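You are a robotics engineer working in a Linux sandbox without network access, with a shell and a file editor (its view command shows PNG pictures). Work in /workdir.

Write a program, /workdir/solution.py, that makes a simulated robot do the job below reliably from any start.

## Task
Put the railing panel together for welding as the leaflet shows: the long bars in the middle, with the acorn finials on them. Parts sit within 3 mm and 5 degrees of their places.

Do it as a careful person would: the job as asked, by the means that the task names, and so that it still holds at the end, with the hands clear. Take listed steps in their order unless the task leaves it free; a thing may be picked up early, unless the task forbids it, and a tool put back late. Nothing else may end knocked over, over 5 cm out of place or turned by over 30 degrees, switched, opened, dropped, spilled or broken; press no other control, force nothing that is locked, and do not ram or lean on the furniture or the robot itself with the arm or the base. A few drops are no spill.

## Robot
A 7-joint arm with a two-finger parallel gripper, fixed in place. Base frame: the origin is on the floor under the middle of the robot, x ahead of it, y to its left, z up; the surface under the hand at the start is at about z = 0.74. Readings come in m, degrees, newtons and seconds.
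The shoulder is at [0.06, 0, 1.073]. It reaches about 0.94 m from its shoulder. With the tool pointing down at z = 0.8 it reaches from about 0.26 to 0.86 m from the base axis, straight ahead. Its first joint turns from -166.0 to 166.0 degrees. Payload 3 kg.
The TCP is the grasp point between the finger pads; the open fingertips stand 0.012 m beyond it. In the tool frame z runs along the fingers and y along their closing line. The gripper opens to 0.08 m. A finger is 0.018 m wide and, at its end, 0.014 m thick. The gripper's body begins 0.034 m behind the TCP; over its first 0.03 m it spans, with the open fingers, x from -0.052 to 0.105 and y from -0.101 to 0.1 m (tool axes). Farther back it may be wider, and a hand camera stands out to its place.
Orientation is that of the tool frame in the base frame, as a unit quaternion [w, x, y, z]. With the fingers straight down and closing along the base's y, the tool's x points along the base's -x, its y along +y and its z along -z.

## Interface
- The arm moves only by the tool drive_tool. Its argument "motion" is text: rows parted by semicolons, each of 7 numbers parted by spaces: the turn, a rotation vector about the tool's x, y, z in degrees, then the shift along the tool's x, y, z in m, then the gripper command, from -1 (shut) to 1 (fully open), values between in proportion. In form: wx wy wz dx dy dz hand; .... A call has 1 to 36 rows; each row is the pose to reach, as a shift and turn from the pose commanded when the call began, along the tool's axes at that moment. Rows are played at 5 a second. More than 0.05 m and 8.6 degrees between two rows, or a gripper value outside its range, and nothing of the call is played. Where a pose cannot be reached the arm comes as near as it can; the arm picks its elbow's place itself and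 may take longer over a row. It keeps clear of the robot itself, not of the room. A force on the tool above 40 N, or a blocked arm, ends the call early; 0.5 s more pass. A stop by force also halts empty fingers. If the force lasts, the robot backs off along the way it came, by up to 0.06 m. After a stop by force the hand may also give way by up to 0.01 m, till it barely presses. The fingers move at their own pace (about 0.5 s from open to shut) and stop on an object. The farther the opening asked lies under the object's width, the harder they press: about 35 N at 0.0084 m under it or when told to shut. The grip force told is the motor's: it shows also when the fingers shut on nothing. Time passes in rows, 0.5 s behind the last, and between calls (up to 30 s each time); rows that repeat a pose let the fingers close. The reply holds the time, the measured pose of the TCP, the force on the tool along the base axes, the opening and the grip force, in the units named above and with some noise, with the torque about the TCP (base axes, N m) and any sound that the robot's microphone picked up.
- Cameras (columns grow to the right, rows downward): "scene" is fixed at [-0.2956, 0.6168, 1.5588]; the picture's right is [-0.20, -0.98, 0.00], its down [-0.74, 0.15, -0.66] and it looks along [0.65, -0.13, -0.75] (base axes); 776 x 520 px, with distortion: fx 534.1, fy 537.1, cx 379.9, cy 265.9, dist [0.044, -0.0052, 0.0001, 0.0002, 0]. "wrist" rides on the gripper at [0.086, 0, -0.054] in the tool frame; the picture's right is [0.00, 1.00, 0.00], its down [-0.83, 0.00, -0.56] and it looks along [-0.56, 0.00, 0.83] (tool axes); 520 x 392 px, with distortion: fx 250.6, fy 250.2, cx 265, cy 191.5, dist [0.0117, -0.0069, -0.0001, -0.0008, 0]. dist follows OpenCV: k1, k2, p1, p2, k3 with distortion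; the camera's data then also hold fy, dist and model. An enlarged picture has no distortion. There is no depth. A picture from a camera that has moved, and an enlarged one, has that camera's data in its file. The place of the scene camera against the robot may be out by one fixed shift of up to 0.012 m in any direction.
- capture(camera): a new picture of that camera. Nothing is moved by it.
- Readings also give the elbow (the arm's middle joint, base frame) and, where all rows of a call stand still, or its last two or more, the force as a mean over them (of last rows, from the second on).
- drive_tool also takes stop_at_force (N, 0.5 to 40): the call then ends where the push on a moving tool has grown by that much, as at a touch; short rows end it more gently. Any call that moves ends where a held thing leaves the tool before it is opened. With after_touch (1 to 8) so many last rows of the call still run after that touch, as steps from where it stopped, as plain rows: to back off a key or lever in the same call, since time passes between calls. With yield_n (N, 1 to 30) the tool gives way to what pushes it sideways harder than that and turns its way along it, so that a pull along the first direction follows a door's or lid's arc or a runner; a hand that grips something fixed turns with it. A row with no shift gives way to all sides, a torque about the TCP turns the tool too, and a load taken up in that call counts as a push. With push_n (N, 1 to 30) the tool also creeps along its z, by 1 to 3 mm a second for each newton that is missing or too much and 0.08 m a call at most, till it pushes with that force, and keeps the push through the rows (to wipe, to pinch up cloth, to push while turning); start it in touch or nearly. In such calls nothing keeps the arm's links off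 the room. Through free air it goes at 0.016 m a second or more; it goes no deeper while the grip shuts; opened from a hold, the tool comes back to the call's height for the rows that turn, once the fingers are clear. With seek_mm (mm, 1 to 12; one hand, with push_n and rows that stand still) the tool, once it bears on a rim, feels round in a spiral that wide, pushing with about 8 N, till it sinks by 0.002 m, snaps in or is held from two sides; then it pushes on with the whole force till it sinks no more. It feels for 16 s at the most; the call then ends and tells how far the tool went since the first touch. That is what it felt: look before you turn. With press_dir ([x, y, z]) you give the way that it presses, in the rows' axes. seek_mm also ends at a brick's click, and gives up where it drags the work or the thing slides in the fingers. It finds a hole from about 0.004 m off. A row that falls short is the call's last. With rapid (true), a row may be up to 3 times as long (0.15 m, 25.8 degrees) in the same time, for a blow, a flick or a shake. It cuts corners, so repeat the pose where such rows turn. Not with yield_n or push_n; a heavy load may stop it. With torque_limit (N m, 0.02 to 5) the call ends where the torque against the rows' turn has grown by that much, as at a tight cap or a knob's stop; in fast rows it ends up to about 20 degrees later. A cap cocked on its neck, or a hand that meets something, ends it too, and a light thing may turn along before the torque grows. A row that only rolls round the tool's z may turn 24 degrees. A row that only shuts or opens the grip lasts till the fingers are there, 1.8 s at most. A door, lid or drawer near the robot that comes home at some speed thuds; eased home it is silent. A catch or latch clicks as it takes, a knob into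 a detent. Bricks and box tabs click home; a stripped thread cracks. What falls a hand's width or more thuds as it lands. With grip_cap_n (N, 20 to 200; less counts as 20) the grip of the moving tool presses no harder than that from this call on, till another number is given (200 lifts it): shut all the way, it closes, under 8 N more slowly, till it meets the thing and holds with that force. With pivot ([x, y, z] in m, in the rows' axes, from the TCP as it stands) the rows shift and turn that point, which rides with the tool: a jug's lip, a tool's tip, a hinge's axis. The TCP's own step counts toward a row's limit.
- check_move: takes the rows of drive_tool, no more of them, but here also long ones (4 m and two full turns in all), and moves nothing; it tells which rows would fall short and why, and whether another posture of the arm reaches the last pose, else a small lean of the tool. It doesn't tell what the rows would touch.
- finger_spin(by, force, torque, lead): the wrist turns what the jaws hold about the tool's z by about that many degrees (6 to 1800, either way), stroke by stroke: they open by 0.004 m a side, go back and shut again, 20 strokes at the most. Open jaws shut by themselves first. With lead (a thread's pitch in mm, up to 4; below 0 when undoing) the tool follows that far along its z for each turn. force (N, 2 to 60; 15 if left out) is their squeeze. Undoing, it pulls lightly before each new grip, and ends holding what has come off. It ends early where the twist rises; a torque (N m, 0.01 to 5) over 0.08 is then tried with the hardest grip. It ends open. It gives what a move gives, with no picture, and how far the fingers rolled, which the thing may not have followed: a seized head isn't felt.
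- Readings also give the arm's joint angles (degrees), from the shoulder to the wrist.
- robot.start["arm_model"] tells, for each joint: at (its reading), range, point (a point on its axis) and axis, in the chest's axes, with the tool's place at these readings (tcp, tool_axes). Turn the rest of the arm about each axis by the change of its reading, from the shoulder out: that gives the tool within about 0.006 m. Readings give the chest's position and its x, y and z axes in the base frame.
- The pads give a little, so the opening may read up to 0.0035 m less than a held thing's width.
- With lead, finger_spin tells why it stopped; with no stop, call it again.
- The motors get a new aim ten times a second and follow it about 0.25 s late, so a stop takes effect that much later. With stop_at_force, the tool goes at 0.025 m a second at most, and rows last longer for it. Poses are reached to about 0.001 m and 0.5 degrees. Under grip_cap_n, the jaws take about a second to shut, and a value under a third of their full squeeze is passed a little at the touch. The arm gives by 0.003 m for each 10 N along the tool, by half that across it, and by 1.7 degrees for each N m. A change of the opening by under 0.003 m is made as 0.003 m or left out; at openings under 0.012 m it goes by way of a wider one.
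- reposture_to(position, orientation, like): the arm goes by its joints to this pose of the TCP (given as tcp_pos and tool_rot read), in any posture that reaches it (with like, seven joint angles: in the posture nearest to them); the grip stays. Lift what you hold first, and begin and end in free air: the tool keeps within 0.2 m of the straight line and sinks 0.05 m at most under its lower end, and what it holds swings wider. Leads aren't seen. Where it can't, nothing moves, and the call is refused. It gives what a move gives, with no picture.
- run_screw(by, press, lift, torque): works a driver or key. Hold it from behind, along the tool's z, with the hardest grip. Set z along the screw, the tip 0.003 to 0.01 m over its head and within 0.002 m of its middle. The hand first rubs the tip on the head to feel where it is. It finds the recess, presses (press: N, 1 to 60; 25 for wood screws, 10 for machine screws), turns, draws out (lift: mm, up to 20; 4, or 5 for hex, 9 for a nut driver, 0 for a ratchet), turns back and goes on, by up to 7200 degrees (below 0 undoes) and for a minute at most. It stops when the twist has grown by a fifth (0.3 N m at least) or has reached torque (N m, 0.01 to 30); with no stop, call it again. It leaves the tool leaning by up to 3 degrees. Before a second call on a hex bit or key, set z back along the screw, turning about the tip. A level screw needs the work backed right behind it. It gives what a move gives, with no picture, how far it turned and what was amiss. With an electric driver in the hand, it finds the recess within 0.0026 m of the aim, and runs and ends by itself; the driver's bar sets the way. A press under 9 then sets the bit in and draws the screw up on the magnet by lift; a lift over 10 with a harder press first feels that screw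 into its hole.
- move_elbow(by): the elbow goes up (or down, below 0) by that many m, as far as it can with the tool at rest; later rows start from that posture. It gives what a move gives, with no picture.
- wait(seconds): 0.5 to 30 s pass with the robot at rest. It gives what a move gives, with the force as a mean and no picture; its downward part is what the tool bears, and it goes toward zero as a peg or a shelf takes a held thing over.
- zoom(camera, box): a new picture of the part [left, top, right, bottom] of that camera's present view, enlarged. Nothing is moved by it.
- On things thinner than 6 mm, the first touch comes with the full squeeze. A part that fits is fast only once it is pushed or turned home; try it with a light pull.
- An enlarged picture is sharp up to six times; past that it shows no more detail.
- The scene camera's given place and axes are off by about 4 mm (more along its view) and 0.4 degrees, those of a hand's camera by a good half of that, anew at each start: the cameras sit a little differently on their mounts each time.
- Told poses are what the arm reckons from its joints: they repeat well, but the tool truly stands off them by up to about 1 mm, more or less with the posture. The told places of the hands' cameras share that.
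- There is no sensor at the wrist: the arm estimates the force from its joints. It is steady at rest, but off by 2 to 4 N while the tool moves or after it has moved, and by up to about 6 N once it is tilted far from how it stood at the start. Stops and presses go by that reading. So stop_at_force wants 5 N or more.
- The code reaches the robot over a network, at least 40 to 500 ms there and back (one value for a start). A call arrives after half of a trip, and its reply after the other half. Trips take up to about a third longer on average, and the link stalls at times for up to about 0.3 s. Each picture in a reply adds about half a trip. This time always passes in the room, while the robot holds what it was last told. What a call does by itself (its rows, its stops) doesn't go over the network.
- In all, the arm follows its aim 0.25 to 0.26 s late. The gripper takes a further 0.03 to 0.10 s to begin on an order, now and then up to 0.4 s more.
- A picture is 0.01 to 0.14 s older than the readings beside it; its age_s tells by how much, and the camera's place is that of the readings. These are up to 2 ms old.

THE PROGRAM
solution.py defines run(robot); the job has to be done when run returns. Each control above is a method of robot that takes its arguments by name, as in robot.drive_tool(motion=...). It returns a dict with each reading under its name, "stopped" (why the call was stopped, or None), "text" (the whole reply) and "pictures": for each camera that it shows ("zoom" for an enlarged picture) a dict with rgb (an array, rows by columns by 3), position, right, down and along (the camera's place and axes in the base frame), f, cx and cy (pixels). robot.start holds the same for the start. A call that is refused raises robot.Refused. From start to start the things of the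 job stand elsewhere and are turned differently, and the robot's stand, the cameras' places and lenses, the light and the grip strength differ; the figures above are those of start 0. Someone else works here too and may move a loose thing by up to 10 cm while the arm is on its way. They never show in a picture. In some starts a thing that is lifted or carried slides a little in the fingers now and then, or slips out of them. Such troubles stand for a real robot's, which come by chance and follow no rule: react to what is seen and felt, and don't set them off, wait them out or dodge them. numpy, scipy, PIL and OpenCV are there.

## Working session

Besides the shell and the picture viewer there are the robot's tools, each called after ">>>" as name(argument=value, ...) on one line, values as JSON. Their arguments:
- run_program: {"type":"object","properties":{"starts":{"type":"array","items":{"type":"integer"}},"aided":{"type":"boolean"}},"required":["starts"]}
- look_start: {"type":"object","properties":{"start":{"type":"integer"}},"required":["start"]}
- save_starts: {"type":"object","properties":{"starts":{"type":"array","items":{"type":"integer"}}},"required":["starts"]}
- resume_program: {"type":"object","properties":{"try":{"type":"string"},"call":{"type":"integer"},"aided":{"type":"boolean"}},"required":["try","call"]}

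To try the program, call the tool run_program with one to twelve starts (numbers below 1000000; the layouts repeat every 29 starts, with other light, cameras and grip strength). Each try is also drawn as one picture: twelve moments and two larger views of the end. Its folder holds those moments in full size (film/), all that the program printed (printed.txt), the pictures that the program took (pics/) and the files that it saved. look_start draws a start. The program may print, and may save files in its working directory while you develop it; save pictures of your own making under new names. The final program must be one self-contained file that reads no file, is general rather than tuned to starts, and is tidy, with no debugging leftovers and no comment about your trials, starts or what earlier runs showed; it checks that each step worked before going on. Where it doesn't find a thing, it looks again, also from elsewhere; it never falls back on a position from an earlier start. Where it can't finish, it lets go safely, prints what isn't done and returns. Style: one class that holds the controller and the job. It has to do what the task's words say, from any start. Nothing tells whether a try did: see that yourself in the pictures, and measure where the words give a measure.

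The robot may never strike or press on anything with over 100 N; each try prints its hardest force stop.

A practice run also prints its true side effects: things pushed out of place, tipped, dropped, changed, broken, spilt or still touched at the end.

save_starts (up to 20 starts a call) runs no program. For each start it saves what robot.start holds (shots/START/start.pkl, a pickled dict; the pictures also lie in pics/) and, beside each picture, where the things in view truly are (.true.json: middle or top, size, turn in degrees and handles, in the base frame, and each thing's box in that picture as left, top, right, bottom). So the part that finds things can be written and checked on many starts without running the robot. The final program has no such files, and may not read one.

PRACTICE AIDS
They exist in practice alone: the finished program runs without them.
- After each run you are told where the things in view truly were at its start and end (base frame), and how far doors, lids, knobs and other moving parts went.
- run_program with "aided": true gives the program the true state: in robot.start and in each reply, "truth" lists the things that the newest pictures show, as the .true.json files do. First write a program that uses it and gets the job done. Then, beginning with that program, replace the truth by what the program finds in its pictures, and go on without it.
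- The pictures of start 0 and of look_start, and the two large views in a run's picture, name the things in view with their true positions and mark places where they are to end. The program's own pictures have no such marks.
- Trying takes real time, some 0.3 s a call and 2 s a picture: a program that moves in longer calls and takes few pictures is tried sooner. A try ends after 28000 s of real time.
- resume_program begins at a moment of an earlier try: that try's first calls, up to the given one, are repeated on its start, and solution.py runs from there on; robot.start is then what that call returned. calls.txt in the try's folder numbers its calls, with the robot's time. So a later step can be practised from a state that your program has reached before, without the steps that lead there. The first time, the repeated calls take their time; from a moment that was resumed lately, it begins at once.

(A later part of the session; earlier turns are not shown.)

View /workdir/runs/035_start209/film.png

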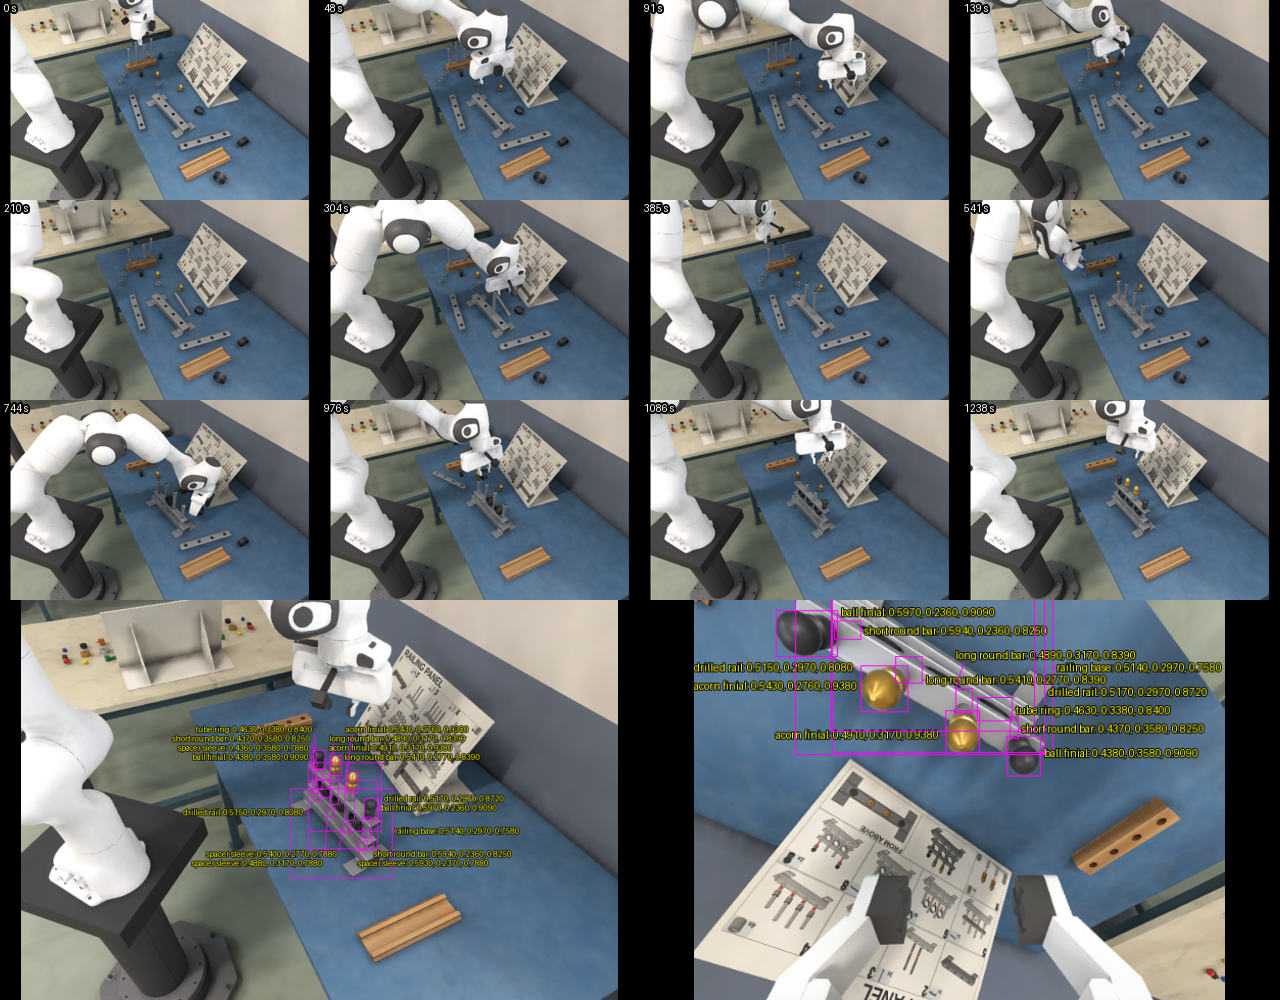

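```bash
cd /workdir; ls runs/035_start209; cat runs/035_start209/printed.txt
```

```text
calls.txt
film
film.png
pics
printed.txt
solution.py
Setback: the long bar slipped out of the fingers.
Setback: the ring slipped out of the fingers.
Setback: the arm was stopped on its way.
Setback: something new lies next to the ball finial.
```

```bash
cd /workdir; wc -l src/*; cat src/main.py | sed -n 1,420p
```

```text
    53 src/body.py
     3 src/cam14.py
   354 src/detect.py
    29 src/drops.py
    53 src/exp1.py
    51 src/exp1b.py
    21 src/exp2.py
    41 src/exp3.py
    26 src/exp4.py
    16 src/exp5.py
    21 src/exp6.py
    14 src/exp7.py
    16 src/exp8.py
   119 src/geo.py
   714 src/main.py
   341 src/plan.py
    22 src/rec.py
     4 src/run.py
   155 src/shapes.py
    60 src/tail.py
   261 src/vision.py
  2374 total


# The robot at work

class Setback(Exception):
    """A step did not work, and the table has to be looked over before the next attempt."""


class PanelBuilder:
    """Drives the arm and builds the railing panel."""

    TABLE_HEIGHT = 0.74
    TOLERATED_SHIFT, TOLERATED_TURN = 0.003, 5.0
    SMALL_PARTS = ("sleeve", "ring", "ball finial", "acorn finial")
    # Where successive attempts at a place aim: mm along and across the panel.
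    AIMS = ((0, 0), (0, 0), (0, 1.2), (0, -1.2), (1.2, 0), (-1.2, 0))

    def __init__(self, robot):
        self.robot = robot
        self.read(robot.start)
        self.aim, self.opening = (self.p, self.axes), 0.08
        camera = robot.start["pictures"]["wrist"]
        self.lens = Record(eye=(camera["position"] - self.p) @ self.axes,
                           axes=self.axes.T @ np.column_stack([camera[name] for name in ("right", "down", "along")]),
                           f=camera["f"], centre=np.array([camera["cx"], camera["cy"]]),
                           size=np.array(camera["rgb"].shape[1::-1]))
        self.mount, self.floor = np.zeros(6), self.TABLE_HEIGHT
        self.table = self.base = self.load = None
        self.fixtures, self.loose, self.placed = [], [], []
        self.surveys = self.setbacks = 0
        self.mishap = self.p

    # Moving

    def read(self, reply):
        w, x, y, z = reply["tool_rot"]
        self.p, self.axes = np.array(reply["tcp_pos"]), Rotation.from_quat([x, y, z, w]).as_matrix()
        self.width, self.elbow, self.joints = reply["width"], np.array(reply["elbow"]), reply["joint angles"]

    def play(self, poses, step=0.04, **options):
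        """Goes through poses in steps of at most the given length; false if a force ended that early."""
        rows, (p, axes) = [], self.aim
        for next_p, next_axes in poses:
            rotation = turn_vector(axes.T @ next_axes)
            count = int(max(np.linalg.norm(next_p - p) / step, turn_between(axes, next_axes) / 8.2)) + 1
            rows += [(p + (next_p - p) * t, axes @ turn(rotation * t)) for t in np.arange(1, count + 1) / count]
            p, axes = next_p, next_axes
        while rows:
            p, axes = self.aim
            count = 1
            while count < min(len(rows), 36) and turn_between(axes, rows[count][1]) < 165:
                count += 1
            batch, rows = rows[:count], rows[count:]
            hand = self.opening / 0.04 - 1
            numbers = [[*np.degrees(turn_vector(axes.T @ a)), *((q - p) @ axes), hand] for q, a in batch]
            motion = "; ".join(" ".join(f"{n:.5f}" for n in row) for row in numbers)
            reply = self.robot.drive_tool(motion=motion, **options)
            self.read(reply)
            astray = np.linalg.norm(self.p - batch[-1][0]) > 0.012 or turn_between(self.axes, batch[-1][1]) > 4
            self.aim = (self.p, self.axes) if reply["stopped"] or astray else batch[-1]
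            if self.load and (self.width < 0.008 or "left the tool" in str(reply["stopped"])):
                kind, self.load, self.mishap = self.load.kind, None, self.p
                raise Setback(f"the {kind} slipped out of the fingers")
            if reply["stopped"] or astray:
                return False
        return True

    def go(self, *poses, step=0.04):
        """Goes through poses in free air and comes to rest at the last, where the readings true the reckoned aim."""
        poses = [(within_reach(p, axes, LONGEST_STRETCH + 0.001), axes) for p, axes in poses]
        if not self.play([*poses, poses[-1]], step):
            raise Setback("the arm was stopped on its way")
        p, axes = self.aim
        self.aim = (p + 0.25 * (self.p - p), turn(0.25 * turn_vector(self.axes @ axes.T)) @ axes)

    def feel(self, p, axes, force):
        """Creeps straight down to a pose from over it; false if it met something before."""
        if self.play([(np.append(p[:2], self.aim[0][2] - 0.001), axes), (p, axes)], 0.005, stop_at_force=force):
            return True
        self.aim = (np.append(p[:2], self.p[2]), axes)
        return False

    def rise(self, height):
        self.go((self.aim[0] + height * UP, self.aim[1]), step=0.012)

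    def set_opening(self, opening):
        self.opening = min(opening, 0.08)
        self.play([self.aim])

    def safe_height(self, p, axes, points):
        """The least height at which the arm, and what it holds, pass well over everything at a place."""
        margin, widest = 0.02, max(self.width, self.opening)
        fingers = finger_boxes(-2 * margin, widest + 2 * margin, margin) + [[0, 0, 0], [0, 0, 0.012]]
        frames = [(p, axes, np.vstack([fingers, grown(PALM, margin)]))]
        if self.load:
            half = self.load.shape.half
            frames.append((p + axes @ self.load.p, axes @ self.load.axes, grown(np.array([[-half, half]]), margin)))
        over_table = self.floor + 0.035 - min(lowest(*frame) for frame in frames)
        return p[2] + max(over_table, -headroom(frames + arm_frames(p, axes, margin), points))

    def fly(self, p, axes):
        """Rises, swings round the robot over all that is in the way, and ends at a pose or safely above it."""
        ends = [self.aim, (p, axes)]
        places = np.array([[bearing(q), radius_of(q)] for q, _ in ends])
        attitudes = np.array([attitude(a) for _, a in ends])
        attitudes[:, 0] = places[:, 0] + 225 + wrap(attitudes[:, 0] - places[:, 0] - 225)
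        if abs(attitudes[1, 0] - attitudes[0, 0]) > 40:
            attitudes = np.array([attitudes[0], attitudes[0] * [1, 0, 0], attitudes[1] * [1, 0, 0], attitudes[1]])
        turned = np.append(0, np.cumsum(np.linalg.norm(np.diff(attitudes, axis=0), axis=1) + 1e-3))
        length = np.hypot(np.radians(places[1, 0] - places[0, 0]) * places[:, 1].max(), places[1, 1] - places[0, 1])
        points, route, needs = tops(self.obstacles()), [], []
        for t in np.linspace(0, 1, int(max(length / 0.03, turned[-1] / 7.5)) + 2):
            lean = pointing(*(np.interp(t * turned[-1], turned, column) for column in attitudes.T))
            q = polar(*(places[0] + t * (places[1] - places[0])), self.aim[0][2] + t * (p[2] - self.aim[0][2]))
            if 0 < t < 1:
                q = within_reach(np.append(q[:2], min(self.aim[0][2], p[2])) if self.load else q, lean)
            route.append((q, lean))
            needs.append(max(self.safe_height(q, lean, points), q[2]))
        needs = ndimage.maximum_filter1d(needs, 3)
        heights = np.minimum(np.maximum.accumulate(needs), np.maximum.accumulate(needs[::-1])[::-1])
        self.go(*[(np.append(q[:2], z), lean) for (q, lean), z in zip(route[:1] + route, [heights[0], *heights])])
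        if self.elbow[2] < posture(self.p, self.axes).elbow[2] - 0.02:
            self.read(self.robot.move_elbow(by=0.2))

    def travel(self, p, axes):
        """Flies over a pose whose way down is known to be free, and sinks to it."""
        self.fly(p, axes)
        if self.p[2] > p[2] + 0.003:
            self.go((p, axes), step=0.025)

    def withdraw(self):
        """Goes to a place high over the table."""
        self.fly(polar(bearing(self.p), 0.54, self.floor + 0.34), pointing(bearing(self.p) + 225))

    def unwind(self):
        """Brings the first and third joints back to their middle once they have drifted far against each other."""
        if abs(self.joints[2]) > 55:
            self.withdraw()
            x, y, z, w = Rotation.from_matrix(self.axes).as_quat()
            like = [bearing(self.p), self.joints[1] * np.cos(np.radians(self.joints[2])), 0.0, *self.joints[3:]]
            with contextlib.suppress(self.robot.Refused):
                self.read(self.robot.reposture_to(position=self.p.tolist(), orientation=[w, x, y, z], like=like))
                self.aim = (self.p, self.axes)

    # What is known

    def seat(self, place):
        """The part as it sits at a place in the panel."""
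        return thing(place.kind, self.base.p + self.base.axes @ place.centre, self.base.axes @ place.axes)

    def panel(self):
        return [self.base, *map(self.seat, self.placed)] if self.base else []

    def obstacles(self, without=None):
        return self.fixtures + self.panel() + [part for part in self.loose if part is not without]

    def held(self):
        """A list of the held part, where it is now; empty if there is none."""
        return [moved(self.load, self.p + self.axes @ self.load.p, self.axes @ self.load.axes)] if self.load else []

    def open_places(self):
        """The places that are still to be filled, in the leaflet's order."""
        return [place for place in SLOTS if not any(place is other for other in self.placed)]

    def missing(self, kind):
        """How many parts of a kind are neither in the panel, nor in the hand, nor known to lie about."""
        known = self.placed + self.loose + self.held()
        return sum(place.kind == kind for place in SLOTS) - sum(body.kind == kind for body in known)

    def missing_bars(self):
        return [kind for kind in ("long bar", "short bar") if self.missing(kind) > 0]

    # Seeing

    def look(self, target=None, radius=0.0):
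        """A wrist picture: the whole view, or enlarged to a radius around a target."""
        size = self.lens.size
        centre, half = size / 2, size / 2
        if target is not None:
            pixel, depth = project(self.lens, (target - self.p) @ self.axes)
            half = half * np.clip(radius * self.lens.f / depth / half[1], 1 / 6, 1)
            centre = np.clip(pixel, half, size - half)
        reply = self.robot.zoom(camera="wrist", box=[int(round(n)) for n in (*(centre - half), *(centre + half))])
        return wrist_view(reply["pictures"]["zoom"], self.mount, self.p, self.axes, self.width, self.held())

    def sweep(self):
        """Pictures of the whole table from above, taken from other places each time."""
        radius, offset = ((0.58, 0), (0.66, 11), (0.6, -6), (0.7, 5))[self.surveys % 4]
        self.surveys += 1
        first, views = bearing(self.base.p if self.base else self.p) + offset, []
        for way, rows in ((-1, slice(0, 50)), (1, slice(60, 170))):
            for angle in first + 22 * way * np.arange(way > 0, 6):
                if abs(angle) > 120:
                    break
                self.unwind()
                self.fly(polar(angle, radius, self.floor + 0.33), pointing(angle + 270, 22))
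                views.append(self.look())
                if (blueness(views[-1])[rows] > white_of(views) + 0.25).mean() < 0.2:
                    break
        return views

    def examine(self, p, radius=0.07, across=None):
        """Two enlarged pictures of a place from above; from the two sides of a block, if one is given."""
        heading = bearing(p) + 270
        if across:
            heading = bearing(p) + 245 + wrap(heading_of(across.axes[:, 1]) - bearing(p) - 245, 180)
        axes, views = pointing(heading, 22), []
        for ahead, aside in ((0.01, 0.03), (-0.13, -0.03)):
            q = p + ahead * level(heading) + aside * (-1) ** self.surveys * level(heading + 90)
            q = polar(bearing(q), max(radius_of(q), 0.36), max(self.floor + 0.22, p[2] + 0.14))
            self.fly(within_reach(q, axes), axes)
            views.append(self.look(p, radius))
        return views

    def find_base(self, views):
        """Finds the table, the leaflet and the base."""
        self.table = find_table(views, self.floor)
        self.fixtures = find_leaflet(views, self.table) + [body for body in self.fixtures if body.shape.tone == "wood"]
        if self.base and self.refit_base(best_views(views, self.base.p)):
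            return
        found = find_block("base", views, self.table, self.fixtures)
        if not found:
            raise Setback("the base is not to be seen")
        self.base = found[0]

    def refit_base(self, views, search=True):
        """Measures the base again where it was, and searches near there if need be; false if it is not found."""
        start = moved(self.base, np.append(self.base.p[:2], self.floor))
        covers = self.panel()[1:]
        base, share = fit(start, views, covers, [(d, 0.001) for d in FLAT] + [(UP, 0.0007)], [(UP, 0.12)], 0.005)
        if share < 0.6 and search:
            base, share = best_of([(base, share + 0.05), settle(start, views, covers, 0.008)])[0]
        if share > 0.5:
            self.base = base
        return share > 0.5

    def calibrate(self):
        """Finds how the wrist camera sits on its mount from pictures of the base in several attitudes."""
        views, middle = [], self.base.p + BASE_TOP * UP
        for heading, pitch in ((270, 30), (330, 0), (255, 0), (180, 0), (105, 0), (105, 30)):
            self.fly(middle + 0.21 * UP, pointing(bearing(middle) + heading, pitch))
            views.append(self.look(middle, 0.12))
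        mount, base, share = calibrate(moved(self.base, np.append(self.base.p[:2], self.floor)), views)
        if share < 0.55:
            raise Setback("the base does not look the same from all sides")
        self.mount, self.base, self.floor = mount, base, base.p[2]

    def find_bars(self, rack):
        """Notes the bars that stand in a rack."""
        others = [part for part in self.loose
                  if not ("bar" in part.kind and part.axes[2, 2] > 0.9 and distance(rack, part.p) < 0.07)]
        self.loose = others + rack_bars(rack, "long bar")
        views = self.examine(rack.p + 0.14 * UP, 0.1, rack)
        self.loose = others
        self.loose += bars_in(rack, views, self.table, self.obstacles())

    def find_lying(self, kind, views):
        """Notes a rail or a bar that lies on the table, flat or propped on something; false if there is none."""
        rest, known = steady_rests(kind, self.floor)[0], self.obstacles()
        body, match, _ = spot_block(rest, views, self.table, known)
        if match < 0.3:
            return False
        close = self.examine(body.p, 0.17) + best_views(views, body.p, 2)
        clear = [telling(view, self.table, known) for view in close]
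        flat = moved(body, np.append(body.p[:2], rest.p[2]))

        def rated(part, share, doubt=0.0):
            return part, share + overlap(part, close, self.table, clear) - doubt

        guesses = [body, rolled(flat, 90)] if kind == "rail" else [body]
        part, merit = best_of(rated(*refind(guess, close, known, 0.012)) for guess in guesses)[0]
        if merit < 1.52:
            propped = find_propped(flat, close, known, (0, 0.012, 0.025, 0.04, 0.06, 0.08))
            part, merit = best_of([(part, merit), rated(*propped, 0.1)])[0]
        if found := merit + match > 1.6:
            self.loose.append(part)
        return found

    def study(self, p):
        """Looks closely at a place and notes the parts that are there; returns the pictures."""
        views = self.examine(p)
        seeds = places_near(p, 0.05, strange_places(views, self.table, self.obstacles()))
        for seed in seeds + [p] * bool(self.missing_bars()):
            if not taken(seed, self.obstacles()):
                kinds = [*self.SMALL_PARTS, *self.missing_bars()]
                part, merit = identify(seed, views, self.table, self.obstacles(), kinds)
                if merit > 0.52:
                    self.loose.append(part)
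        return views

    def find_small_things(self, places):
        """Studies places in turn; what is seen there but is no part is noted as something to keep away from."""
        studies = []
        while places := [p for p in places if not taken(p, self.obstacles())]:
            nearest = min(places, key=lambda p: np.linalg.norm(p - self.p))
            studies.append((nearest, self.study(nearest)))
            places = [p for p in places if np.linalg.norm(p - nearest) > 0.025]
        for p, views in studies:
            seeds = places_near(p, 0.05, strange_places(views, self.table, self.obstacles()))
            self.fixtures += [thing("unknown", seed) for seed in seeds]

    def search_ledges(self, kind):
        """Looks for a small part on top of the panel, the rack and the tray, around where the last part was lost."""
        known = [body for body in self.obstacles() if body.kind != "unknown"]
        seeds = sorted((p for p in ledges(known) if not taken(p, known)),
                       key=lambda p: np.linalg.norm((p - self.mishap)[:2]))[:150]
        while seeds:
            middle, views = seeds[0], self.examine(seeds[0])
            near = [p for p in seeds if np.linalg.norm(p - middle) < 0.05]
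            seed, merit = best_of((p, identify(p, views, self.table, known, [kind])[1]) for p in near)[0]
            if merit > 0.56:
                part, merit = identify(seed, views + self.examine(seed, across=self.base), self.table, known, [kind])
            if merit > 0.56:
                self.fixtures = [body for body in self.fixtures
                                 if body.kind != "unknown" or distance(body, part.p) > 0.05]
                self.loose.append(part)
                return
            seeds = [p for p in seeds if np.linalg.norm(p - middle) >= 0.05]

    def find_large_things(self, views):
        """Notes the tray, the rack, the bars and the rails, and keeps the parts that have stayed where they were."""
        before, self.loose = self.loose, []
        for kind in ("tray", "rack"):
            others = [body for body in self.fixtures if body.kind != kind]
            if found := find_block(kind, views, self.table, others + self.panel()):
                self.fixtures = others + found
        self.loose = [part for part in before if still_there(part, views, self.table, self.obstacles() + before)]
        for rack in [body for body in self.fixtures if body.kind == "rack"]:
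            if self.missing_bars():
                self.find_bars(rack)
        for kind in ("rail", "long bar", "short bar"):
            while self.missing(kind) > 0 and self.find_lying(kind, views):
                pass

    def check_panel(self):
        """Looks whether the part under way has got to its place, and whether a spare one has come off the panel."""
        for place in self.open_places()[:1]:
            if self.missing(place.kind) > 0 and self.misfit(place)[0] < 3:
                self.placed.append(place)
        for place in [place for place in self.placed if self.missing(place.kind) < 0]:
            if self.misfit(place)[0] > 3:
                self.placed = [other for other in self.placed if other is not place]

    def survey(self):
        """Looks over the whole table and notes where everything is."""
        views = self.sweep()
        self.find_base(views)
        if not self.mount.any():
            self.calibrate()
            for view in views:
                mount_view(view, self.mount)
                view.fields.pop("table")
            self.find_base(views)
        earlier = [part.p for part in self.loose if part.kind in self.SMALL_PARTS]
        self.find_large_things(views)
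        self.find_small_things(strange_places(views, self.table, self.obstacles()) + earlier)
        if self.missing_bars():
            self.find_small_things(strange_places(views, self.table, self.obstacles(), height=0.13))
        self.check_panel()

    def measure_load(self, views):
        """Measures how the held part sits in the fingers; false if it cannot be made out."""
        views = [Record(**{**vars(view), "usable": view.frame}) for view in views]
        x, y, z = self.axes.T
        covers, (part,) = [views[0].hand, *self.panel()], self.held()
        best = (None, 0.0)
        for angles, enough in (((0,), 0.75), ((2, 5), 0.58), ((9, 14, 20, 30), 0.58), (range(36, 91, 6), 0.0)):
            for swivel in (turn(y * np.radians(angle)) for angle in np.union1d(angles, np.negative(angles))):
                guess = moved(part, self.p + swivel @ (part.p - self.p), swivel @ part.axes)
                guess = slide(guess, views, covers, [x, z], 0.008)[0]
                fitted = fit(guess, views, covers, [(x, 0.002), (z, 0.002), (y, 0.001)], [(y, 3), (x, 1), (z, 0.3)])
                best = max(best, fitted, key=lambda pair: pair[1])
            if best[1] > enough:
                break
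        part, share = best
        if measured := share > 0.53 and (self.setbacks > 4 or by_its_ends(part, views, covers) is part):
            self.load = moved(part, (part.p - self.p) @ self.axes, self.axes.T @ part.axes)
        return measured

    def locate(self, place, views):
        """Where pictures show a place, going by the base and by the tips of the bars that guide the part."""
        found, shifts = self.refit_base(views, search=not place.guides), []
        for k in place.guides:
            bar = thing(BARS[k], self.base.p + self.base.axes @ [HOLES[k], 0, (BAR_FOOT + BAR_TOPS[k]) / 2])
            covers = [body for body in self.panel() + self.held() if np.linalg.norm(body.p - bar.p) > 0.001]
            tip = slide(tip_of(bar), views, covers, FLAT, 0.004)[0]
            tip, share = fit(tip, views, covers, [(d, 0.003) for d in FLAT] + [(UP, 0.0003)])
            if share > 0.55:
                shifts.append((tip.p - bar.p) * [1, 1, 0])
        if not found and len(shifts) < max(len(place.guides) / 2, 1):
            raise Setback("the base is not where it was")
        seat = self.seat(place)
        if shifts and not (found and place.kind == "ring"):
            return moved(seat, seat.p + np.mean(shifts, axis=0))
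        return seat

    def misfit(self, place):
        """By how many tolerances a part is seen off its place, infinite if it isn't seen there; and the part."""
        seat = self.seat(place)
        views = self.examine(seat.p, seat.shape.reach + 0.02, self.base)
        covers = [self.base, *(self.seat(other) for other in self.placed if other is not place)]
        turns = [(UP, 5)] if place.kind in ("ring", "rail") else [(d, 1) for d in FLAT]
        guesses = (seat, slide(seat, views, covers, FLAT, 0.008 if place.kind == "ring" else 0.003)[0])
        shifts = [(d, 0.002) for d in FLAT] + [(UP, 0.001)]
        part, share = best_of(fit(guess, views, covers, shifts, turns) for guess in guesses)[0]
        part = by_its_ends(part, views, covers)
        off = max(np.linalg.norm(part.p - seat.p) / self.TOLERATED_SHIFT,
                  turn_between(part.axes, seat.axes) / self.TOLERATED_TURN)
        return off if share > 0.45 else np.inf, part

    # Handling

    def pick(self, move):
        """Takes a part, looking at it and at the room around it on the way down."""
        part, others = move.part, self.obstacles(without=move.part)
        p, axes, self.opening = move.pick
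        near = neighbours(part.p, others, 0.15)
        just_over = tops([part])[:, 2].max() + 0.007 - lowest(p, axes, finger_boxes(self.opening, self.opening))
        self.travel(p + 0.075 * UP, axes)
        for next_height in (just_over, 0):
```

```bash
cd /workdir; cat src/main.py | sed -n 420,720p
```

```text
        for next_height in (just_over, 0):
            view = self.look()
            seen, share = refind(part, [view], near, 0.012)
            if share < 0.33 or share + overlap(seen, [view], self.table, [telling(view, self.table, others)]) < 1:
                if self.setbacks < 4:
                    raise Setback(f"the {part.kind} is not where it was")
                seen = part
            if self.setbacks < 2:
                if by_its_ends(seen, [view], near) is not seen:
                    raise Setback(f"the {part.kind} has been shifted")
                if places_near(p, 0.07, strange_places([view], self.table, others + [seen], outlined)):
                    raise Setback(f"something new lies next to the {part.kind}")
            change = seen.axes @ part.axes.T
            p, axes, part = np.append((seen.p + change @ (p - part.p))[:2], p[2]), change @ axes, seen
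            if next_height:
                self.go((p + 0.07 * UP, axes), (p + next_height * UP, axes), step=0.02)
        if not self.feel(p, axes, 9):
            if self.p[2] > p[2] + 0.002:
                raise Setback(f"the hand met something on its way to the {part.kind}")
            self.rise(0.001)
        self.set_opening(0.0)
        if not -0.0035 < self.width - move.grip.width < 0.004:
            raise Setback(f"the fingers did not close on the {part.kind}")
        self.loose = [other for other in self.loose if other is not move.part]
        self.load = moved(part, -move.grip.p @ move.grip.axes, move.grip.axes.T)
        self.rise(0.035)

    def way_down(self, goal, lined_up=False):
        """How to let the held part go at a goal, as it sits in the fingers now; None if the hand has no room."""
        grip = hold(-self.load.p @ self.load.axes, self.load.axes.T, self.width + 0.0005, 0)
        points = tops(neighbours(goal.body.p, self.obstacles(), 0.4))
        limit, inertia = (140, 0.4) if lined_up else (60, 0.005)
        return plan_release(goal, grip, points, self.floor, limit, self.axes, inertia)[1]

    def way_in(self, place, seat, lined_up=False):
        release = self.way_down(Record(body=seat, fall=place.fall, care=place.care, lift=place.entry + 0.02), lined_up)
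        if not release:
            raise Setback(f"the hand has no room to set the {place.kind} in")
        return release

    def beside_panel(self, p, gap):
        """A point to the side of the panel: on the hand's side, unless the table ends there."""
        across = self.base.axes[:, 1] * np.copysign(gap, (self.p - self.base.p) @ self.base.axes[:, 1])
        return max((p + across, p - across), key=lambda q: min(table_inset(self.table, q), 0.03))

    def line_up(self, place):
        """Brings the held part just over the way into its place; returns how to let it go there.

        The place is measured in the same pictures as the part, unless it would be hidden or seen too flat."""
        lift, seat = UP * (place.entry + 0.02), self.seat(place)
        mouth = seat.p + lift - UP * (np.abs(seat.axes[2]) @ seat.shape.half)
        release = self.way_in(place, seat)
        heading, pitch, _ = attitude(release.axes)
        in_sight = place.kind != "rail" and -32 < pitch < 22
        if place.kind == "rail":
            self.fly(within_reach(self.beside_panel(release.p + lift + 0.08 * UP, 0.14), release.axes), release.axes)
            views = [self.look()]
            if not self.measure_load(views) or abs(self.held()[0].axes[2, 0]) > 0.25:
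                raise Setback("the rail hangs askew in the fingers")
            seat = self.locate(place, views)
        elif np.linalg.norm((release.p - self.p)[:2]) > 0.1:
            self.fly(within_reach(self.beside_panel(release.p + lift, 0.09), release.axes), release.axes)
        if place.kind != "rail" and not in_sight:
            behind = release.p + lift - 0.032 * level(heading)
            keep_pitch = pitch > 15 and posture(behind, release.axes).stretch < 0.71
            self.fly(behind, pointing(heading, pitch if keep_pitch else 15))
            seat = self.locate(place, [self.look(), self.look(mouth - 0.02 * UP, 0.04)])
        for _ in range(4):
            self.travel(release.p + lift, release.axes)
            views = [self.look()] if place.kind == "rail" else [self.look(), self.look(mouth, 0.04)]
            if not self.measure_load(views):
                raise Setback(f"the {place.kind} sits askew in the fingers")
            if in_sight:
                seat = self.locate(place, views)
            release = self.way_in(place, seat, lined_up=True)
            if np.linalg.norm(release.p + lift - self.p) < 0.008 and turn_between(self.axes, release.axes) < 4:
                return release
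        raise Setback(f"the {place.kind} does not hold still in the fingers")

    def insert(self, place):
        """Lowers the held part into its place as far as the hand has room, and lets it go."""
        for aim in self.AIMS:
            release = self.line_up(place)
            p, axes = release.p + self.base.axes @ [*aim, 0] / 1000, release.axes
            self.go((p + UP * (place.entry + 0.006), axes))
            mouth = self.load.p - axes[2] * (np.abs(place.axes[2]) @ self.load.shape.half)
            miss = (self.p - self.aim[0] + (self.axes - self.aim[1]) @ mouth) * [1, 1, 0]
            self.feel(p - miss + UP * (release.rise or -0.002), axes, 9)
            if place.kind == "rail":
                self.measure_load([self.look()])
            cocked = place.kind == "rail" and abs(self.held()[0].axes[2, 0]) >= 0.03
            if self.p[2] < p[2] + release.rise + 0.005 and not cocked:
                self.let_go()
                return
            self.rise(0.01)
        raise Setback(f"the {place.kind} does not go in")

    def let_go(self):
        """Eases the fingers so that they guide the part as it sinks, then opens them and draws them off."""
        self.load, width = None, self.width
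        self.set_opening(width + 0.0013)
        self.set_opening(width + GAPE)
        away = UP if abs(self.axes[2, 1]) < 0.3 else -self.axes[:, 2]
        self.go((self.aim[0] + 0.03 * away, self.aim[1]), step=0.012)

    def set_down(self, goal):
        """Puts the held part down on a free spot of the table; false if the hand can't hold it that way."""
        if not (release := self.way_down(goal)):
            return False
        self.travel(release.p + 0.05 * UP, release.axes)
        view = self.look()
        measured = self.measure_load([view])
        things = [q for q in strange_places([view], self.table, self.obstacles() + self.held(), outlined)
                  if distance(goal.body, q) < 0.04]
        if not things:
            if not (release := self.way_down(goal, lined_up=True)):
                return False
            self.travel(release.p + (0.02 if measured else 0.05) * UP, release.axes)
            self.feel(release.p + UP * (release.rise - 0.0005), release.axes, 7)
            if not measured or self.p[2] < release.p[2] + release.rise + 0.006:
                self.let_go()
                self.loose.append(goal.body)
                return True
        self.fixtures += [thing("unknown", q) for q in things or [goal.body.p]]
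        raise Setback(f"the spot for the {self.load.kind} is taken")

    def resting_places(self, part, rests=None, fall=0.003):
        """Goals for each way a part can rest, on a few free spots where it can be taken again; the best first."""
        points, goals = tops(self.obstacles(without=part)), []
        spots = [polar(bearing(self.base.p) + a, r, 0) for a in range(-80, 81, 4) for r in np.arange(0.44, 0.7, 0.03)]
        for rest in rests or steady_rests(part.kind, self.floor):
            drop = max(fall, 0.018 * (part.kind == "sleeve" and stands(rest)))
            for heading in (90, 270, 135, 45, 225, 315, 0, 180)[:1 if stands(rest) else 8]:
                bodies = [moved(rest, rest.p + spot, swung(bearing(spot) + heading) @ rest.axes) for spot in spots]
                rated = [(body, ease - 0.1 * np.linalg.norm(body.p - part.p)) for body in bodies
                         for room, ease in [comfort(body, points, self.base, self.table)] if room > 0.045]
                for rank in range(4):
                    for best, _ in best_of(rated):
                        goals.append((rank, Record(body=best, fall=drop, care=1000, lift=0.05)))
                        rated = [pair for pair in rated if np.linalg.norm(pair[0].p - best.p) > 0.1]
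        return [goal for _, goal in sorted(goals, key=lambda pair: pair[0])]

    def put_aside(self):
        """Empties the hand on a free spot of the table: with the part at rest if that can be, else as it hangs.

        Until it has been seen again, the part only counts as something to keep away from."""
        for part in self.held():
            hanging = moved(part, UP * (self.floor - (part.shape.skin @ part.axes[2]).min()))
            if not any(map(self.set_down, self.resting_places(part) + self.resting_places(part, [hanging], 0.03))):
                raise Setback(f"there is no spot to put the {part.kind} down")
            self.fixtures.append(self.loose.pop())

    def push_clear(self, part):
        """Slides a part that can't be gripped to where it lies more freely; false if there is no way to."""
        if not (push := plan_push(part, self.obstacles(without=part), self.base, self.table)):
            return False
        self.opening = push.opening
        self.travel(push.p + 0.06 * UP, push.axes)
        if self.feel(push.p - push.dip * UP, push.axes, 9) or self.p[2] < push.p[2]:
            self.set_opening(push.squeeze)
            self.play([(np.append(p[:2], self.aim[0][2]), axes) for p, axes in push.path], 0.005, stop_at_force=14)
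            self.set_opening(push.opening)
            self.go((self.aim[0] - push.run_up / 2 * unit(push.shift), self.aim[1]))
        self.rise(0.05)
        self.set_opening(0.06)
        self.survey()
        return True

    def carry(self, part, goals):
        """Moves a part to the first of some goals that the hand can bring it to; false if there is none."""
        for goal in goals:
            if move := plan_move([part], goal, self.obstacles(), self.floor)[1]:
                self.pick(move)
                if not self.set_down(goal):
                    raise Setback(f"the {part.kind} has turned in the fingers")
                return True
        return False

    def restage(self, part, good_for=lambda body: True):
        """Moves a part to a spot that serves the purpose better; false if there is no way to.

        A rail that stands on its edge is let go so far atilt that it falls flat."""
        points = tops(neighbours(part.p, self.obstacles(without=part), 0.4))
        if not any(plan_pick(part, grip, points, self.floor, 60)[1] for grip in HOLDS[part.kind]):
            return False
        if part.kind != "rail" or abs(part.axes[2, 2]) > 0.5:
            return self.carry(part, (goal for goal in self.resting_places(part) if good_for(goal.body)))
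        goals = self.resting_places(part, [rolled(standing("rail", self.floor), 55)], 0.015)
        goals.sort(key=lambda goal: plan_move([part], goal, self.obstacles(), self.floor)[0])
        if carried := self.carry(part, goals[:1]):
            self.survey()
        return carried

    def bring_closer(self, part, place):
        """Moves a part to a spot from which it can go to a place, or else on to such a spot; false if it can't."""
        others = self.obstacles(without=part)

        def direct(body):
            return self.plan_for([body], place, others)[1]

        if self.restage(part, direct):
            return True
        goals = self.resting_places(part, steady_rests(part.kind, self.floor)[:1])
        handy = [goal for goal in goals[:8] if direct(goal.body)]
        return self.restage(part, lambda body: any(plan_move([body], goal, others, self.floor)[1] for goal in handy))

    def plan_for(self, parts, place, bodies):
        """The best move of one of the parts to a place, with some of the allowed slide kept in hand; and its cost."""
        goal = Record(body=self.seat(place), fall=max(place.fall - 0.004, 0), care=place.care, lift=place.entry + 0.02)
        return plan_move(parts, goal, bodies, self.floor)

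    def make_room(self):
        """Before the bars go up, moves the parts that they would keep the hand from."""
        for part in [part for part in self.loose if "bar" not in part.kind and distance(self.base, part.p) < 0.16]:
            step = max(k for k, place in enumerate(SLOTS) if place.kind == part.kind)
            later = [*self.fixtures, self.base, *map(self.seat, SLOTS[:step])]
            nearer = moved(part, part.p + 0.008 * level(heading_of(self.base.p - part.p)))
            if not self.plan_for([nearer], SLOTS[step], later)[1]:
                self.restage(part, lambda body: self.plan_for([body], SLOTS[step], later)[1])

    def prepare(self, place):
        """The move that brings a part to a place; a part that lies badly, or one in its way, is moved first."""
        lost = place.kind in self.SMALL_PARTS and not any(part.kind == place.kind for part in self.loose)
        if lost and self.setbacks in (2, 5):
            self.search_ledges(place.kind)
        room = thing("room", self.base.p, self.base.axes, OVER_BASE)
        for part in [part for part in self.loose if distance(room, tops([part])).min() < 0]:
            if any(part is other for other in self.loose) and not self.restage(part):
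                self.push_clear(part)
        for _ in range(6):
            parts = sorted((part for part in self.loose if part.kind == place.kind), key=lambda part: radius_of(part.p))
            if not parts:
                raise Setback(f"no {place.kind} is to be seen")
            if move := self.plan_for(parts, place, self.obstacles())[1]:
                return move
            if not any(self.bring_closer(part, place) for part in parts):
                in_the_way = [other for part in parts
                              for other in neighbours(part.p, self.loose, 0.06) if other.kind != place.kind]
                if not any(map(self.restage, in_the_way)) and not any(map(self.push_clear, parts)):
                    break
        raise Setback(f"the hand cannot get at the {place.kind}")

    def install(self, place):
        """Brings a part to its place and checks that it sits there; one that sits a little off is set in again."""
        self.unwind()
        if not self.placed:
            self.make_room()
        move = self.prepare(place)
        for _ in range(3):
            self.pick(move)
            self.insert(place)
            self.placed.append(place)
            misfit, part = self.misfit(place)
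            if misfit < (0.8 if place.kind == "ring" else 1):
                return
            self.placed.pop()
            if misfit == np.inf:
                raise Setback(f"the {place.kind} is not seen at its place")
            if not (move := self.plan_for([part], place, self.obstacles())[1]):
                break
        if misfit > 1:
            print(f"Not right: the {place.kind} sits off its place.")
        self.placed.append(place)

    def clear_hand(self):
        """Gets the hand away from where a step failed, and empties it."""
        if not self.load:
            self.set_opening(self.opening or max(self.width + TIGHT_GAPE, 0.03))
        self.rise(0.03)
        self.put_aside()

    def attempt(self, *steps):
        """Takes steps in turn; false if one of them met a setback, was refused, or could not use its pictures."""
        try:
            for step in steps:
                step()
        except (Setback, self.robot.Refused, ValueError, IndexError, cv2.error) as setback:
            print(f"Setback: {setback}.")
            self.setbacks += 1
            return False
        return True

    def assemble(self):
        while places := self.open_places():
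            self.install(places[0])
            self.setbacks = 0

    def build(self):
        """Does the job, starting over with a fresh look after each setback, and leaves the hand empty and clear."""
        done = self.attempt(self.survey, self.assemble)
        while not done and self.setbacks < 8:
            done = self.attempt(self.clear_hand, self.survey, self.assemble)
        any(self.attempt(self.clear_hand, self.withdraw) for _ in range(3))
        if places := self.open_places():
            print("Not done:", ", ".join(place.kind for place in places))
```

```bash
cd /workdir; wc runs/035_start209/calls.txt; head -5 runs/035_start209/calls.txt | cut -c1-300; grep -n -i -E "stop|short|block" runs/035_start209/calls.txt | grep -v stop_at_force | cut -c1-300 | head -20; ls runs/035_start209/pics | wc -l; ls runs/035_start209/film
```

```text
  639  2556 13424 runs/035_start209/calls.txt
1 5.8 s drive_tool
2 5.9 s zoom
3 8.8 s drive_tool
4 8.9 s zoom
5 11.8 s drive_tool
422
00_0s.png
01_48s.png
02_91s.png
03_139s.png
04_210s.png
05_304s.png
06_385s.png
07_541s.png
08_744s.png
09_976s.png
10_1086s.png
11_1238s.png
```

```bash
cd /workdir; awk 'NR>380' runs/035_start209/calls.txt | tr '\n' ';' | sed 's/ s / /g; s/drive_tool/d/g; s/zoom/Z/g' | fold -w 220; echo; ls runs/035_start209/pics | tail -130 | tr '\n' ' '; cat runs/035_start209/pics/$(ls runs/035_start209/pics | grep json | tail -1)
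```

```text
381 738.3 d;382 739.3 d;383 739.4 Z;384 741.3 d;385 741.4 Z;386 743.5 d;387 744.5 d;388 746.0 d;389 748.8 d;390 750.9 d;391 751.0 Z;392 751.2 Z;393 752.9 d;394 758.1 d;395 759.4 d;396 760.4 d;397 761.8 d;398 766.6 d;399 
766.7 Z;400 769.1 d;401 769.3 Z;402 774.3 d;403 775.2 d;404 775.4 Z;405 777.2 d;406 777.3 Z;407 780.3 d;408 781.3 d;409 782.8 d;410 783.8 d;411 785.2 d;412 789.6 d;413 789.7 Z;414 792.6 d;415 792.7 Z;416 795.7 d;417 795.
8 Z;418 802.0 d;419 802.1 Z;420 805.1 d;421 805.2 Z;422 808.1 d;423 808.2 Z;424 811.1 d;425 811.2 Z;426 823.1 d;427 826.1 d;428 826.2 Z;429 828.5 d;430 828.6 Z;431 843.6 d;432 844.6 d;433 844.7 Z;434 846.7 d;435 846.8 Z;
436 848.8 d;437 849.8 d;438 851.2 d;439 858.2 d;440 859.2 d;441 859.3 Z;442 861.7 d;443 862.9 d;444 864.5 d;445 865.9 d;446 866.9 d;447 868.3 d;448 879.0 d;449 879.9 d;450 881.2 d;451 886.6 d;452 886.7 Z;453 889.8 d;454 
889.9 Z;455 893.1 d;456 893.2 Z;457 899.9 d;458 900.0 Z;459 903.3 d;460 903.4 Z;461 906.5 d;462 906.6 Z;463 923.2 d;464 925.8 d;465 926.7 move_elbow;466 927.7 d;467 927.8 Z;468 929.5 d;469 929.6 Z;470 931.3 d;471 932.9 d
;472 934.3 d;473 942.2 d;474 944.1 move_elbow;475 945.1 d;476 945.2 Z;477 947.2 d;478 948.4 d;479 950.4 d;480 951.8 d;481 952.8 d;482 954.2 d;483 959.2 d;484 959.3 Z;485 961.0 d;486 961.1 Z;487 963.0 d;488 964.0 d;489 96
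5.4 d;490 971.7 d;491 973.7 d;492 973.8 Z;493 974.0 Z;494 975.7 d;495 981.1 d;496 982.4 d;497 983.4 d;498 984.8 d;499 989.6 d;500 989.7 Z;501 992.2 d;502 992.3 Z;503 997.6 d;504 998.6 d;505 998.7 Z;506 1000.8 d;507 1000.
9 Z;508 1003.1 d;509 1004.1 d;510 1005.5 d;511 1010.5 d;512 1010.6 Z;513 1014.0 d;514 1014.1 Z;515 1015.4 d;516 1019.0 d;517 1019.1 Z;518 1020.8 d;519 1021.8 d;520 1023.2 d;521 1027.8 d;522 1027.9 Z;523 1030.4 d;524 1030
.5 Z;525 1037.4 d;526 1038.9 move_elbow;527 1039.9 d;528 1040.0 Z;529 1041.7 d;530 1041.8 Z;531 1045.0 d;532 1046.0 d;533 1047.4 d;534 1052.2 d;535 1054.2 d;536 1054.3 Z;537 1054.5 Z;538 1056.4 d;539 1058.4 d;540 1059.8 
d;541 1060.8 d;542 1062.2 d;543 1067.3 d;544 1067.4 Z;545 1069.8 d;546 1069.9 Z;547 1074.3 d;548 1075.3 d;549 1075.4 Z;550 1077.2 d;551 1077.3 Z;552 1078.5 d;553 1079.9 d;554 1085.7 d;555 1085.8 Z;556 1088.7 d;557 1088.8
 Z;558 1091.7 d;559 1091.9 Z;560 1097.8 d;561 1097.9 Z;562 1100.8 d;563 1100.9 Z;564 1103.8 d;565 1103.9 Z;566 1114.4 d;567 1114.5 Z;568 1116.8 d;569 1116.9 Z;570 1123.7 d;571 1125.5 d;572 1126.5 d;573 1126.6 Z;574 1128.
5 d;575 1128.6 Z;576 1131.7 d;577 1132.7 d;578 1134.1 d;579 1138.8 d;580 1140.8 d;581 1140.9 Z;582 1141.0 Z;583 1142.6 d;584 1144.4 d;585 1146.2 d;586 1147.2 d;587 1148.6 d;588 1153.7 d;589 1153.8 Z;590 1156.2 d;591 1156
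.3 Z;592 1162.1 d;593 1163.4 move_elbow;594 1164.4 d;595 1164.5 Z;596 1166.2 d;597 1166.3 Z;598 1169.5 d;599 1170.6 d;600 1172.0 d;601 1176.0 d;602 1178.0 d;603 1178.1 Z;604 1178.3 Z;605 1180.1 d;606 1182.2 d;607 1183.6 
d;608 1184.6 d;609 1186.0 d;610 1191.2 d;611 1191.3 Z;612 1193.6 d;613 1193.9 Z;614 1200.2 d;615 1201.5 move_elbow;616 1202.5 d;617 1202.6 Z;618 1204.4 d;619 1204.5 Z;620 1207.6 d;621 1208.6 d;622 1210.0 d;623 1212.7 d;6
24 1214.7 d;625 1215.7 d;626 1215.8 Z;627 1215.9 Z;628 1218.4 d;629 1220.5 d;630 1221.9 d;631 1222.9 d;632 1224.3 d;633 1229.9 d;634 1230.0 Z;635 1232.7 d;636 1232.8 Z;637 1234.1 d;638 1235.5 d;639 1237.8 d;
464_zoom.json 464_zoom.png 466_zoom.json 466_zoom.png 468_zoom.json 468_zoom.png 470_zoom.json 470_zoom.png 474_zoom.json 474_zoom.png 476_zoom.json 476_zoom.png 479_zoom.json 479_zoom.png 481_zoom.json 481_zoom.png 487_zoom.json 487_zoom.png 499_zoom.json 499_zoom.png 501_zoom.json 501_zoom.png 503_zoom.json 503_zoom.png 505_zoom.json 505_zoom.png 507_zoom.json 507_zoom.png 509_zoom.json 509_zoom.png 515_zoom.json 515_zoom.png 517_zoom.json 517_zoom.png 524_zoom.json 524_zoom.png 532_zoom.json 532_zoom.png 534_zoom.json 534_zoom.png 540_zoom.json 540_zoom.png 541_zoom.json 541_zoom.png 549_zoom.json 549_zoom.png 551_zoom.json 551_zoom.png 554_zoom.json 554_zoom.png 556_zoom.json 556_zoom.png 561_zoom.json 561_zoom.png 563_zoom.json 563_zoom.png 566_zoom.json 566_zoom.png 572_zoom.json 572_zoom.png 574_zoom.json 574_zoom.png 578_zoom.json 578_zoom.png 580_zoom.json 580_zoom.png 586_zoom.json 586_zoom.png 587_zoom.json 587_zoom.png 594_zoom.json 594_zoom.png 596_zoom.json 596_zoom.png 599_zoom.json 599_zoom.png 601_zoom.json 601_zoom.png 606_zoom.json 606_zoom.png 608_zoom.json 608_zoom.png 610_zoom.json 610_zoom.png 612_zoom.json 612_zoom.png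 614_zoom.json 614_zoom.png 616_zoom.json 616_zoom.png 618_zoom.json 618_zoom.png 620_zoom.json 620_zoom.png 624_zoom.json 624_zoom.png 626_zoom.json 626_zoom.png 632_zoom.json 632_zoom.png 633_zoom.json 633_zoom.png 641_zoom.json 641_zoom.png 643_zoom.json 643_zoom.png 647_zoom.json 647_zoom.png 649_zoom.json 649_zoom.png 655_zoom.json 655_zoom.png 656_zoom.json 656_zoom.png 663_zoom.json 663_zoom.png 665_zoom.json 665_zoom.png 669_zoom.json 669_zoom.png 671_zoom.json 671_zoom.png 679_zoom.json 679_zoom.png 680_zoom.json 680_zoom.png 687_zoom.json 687_zoom.png 689_zoom.json 689_zoom.png {"position": [0.5549, 0.355, 1.1598], "right": [-0.7906, 0.6124, -0.002], "down": [0.598, 0.7728, 0.2125], "along": [0.1317, 0.1668, -0.9771], "f": 826.4, "cx": 134.8, "cy": 630.1, "age_s": 0.113}
```

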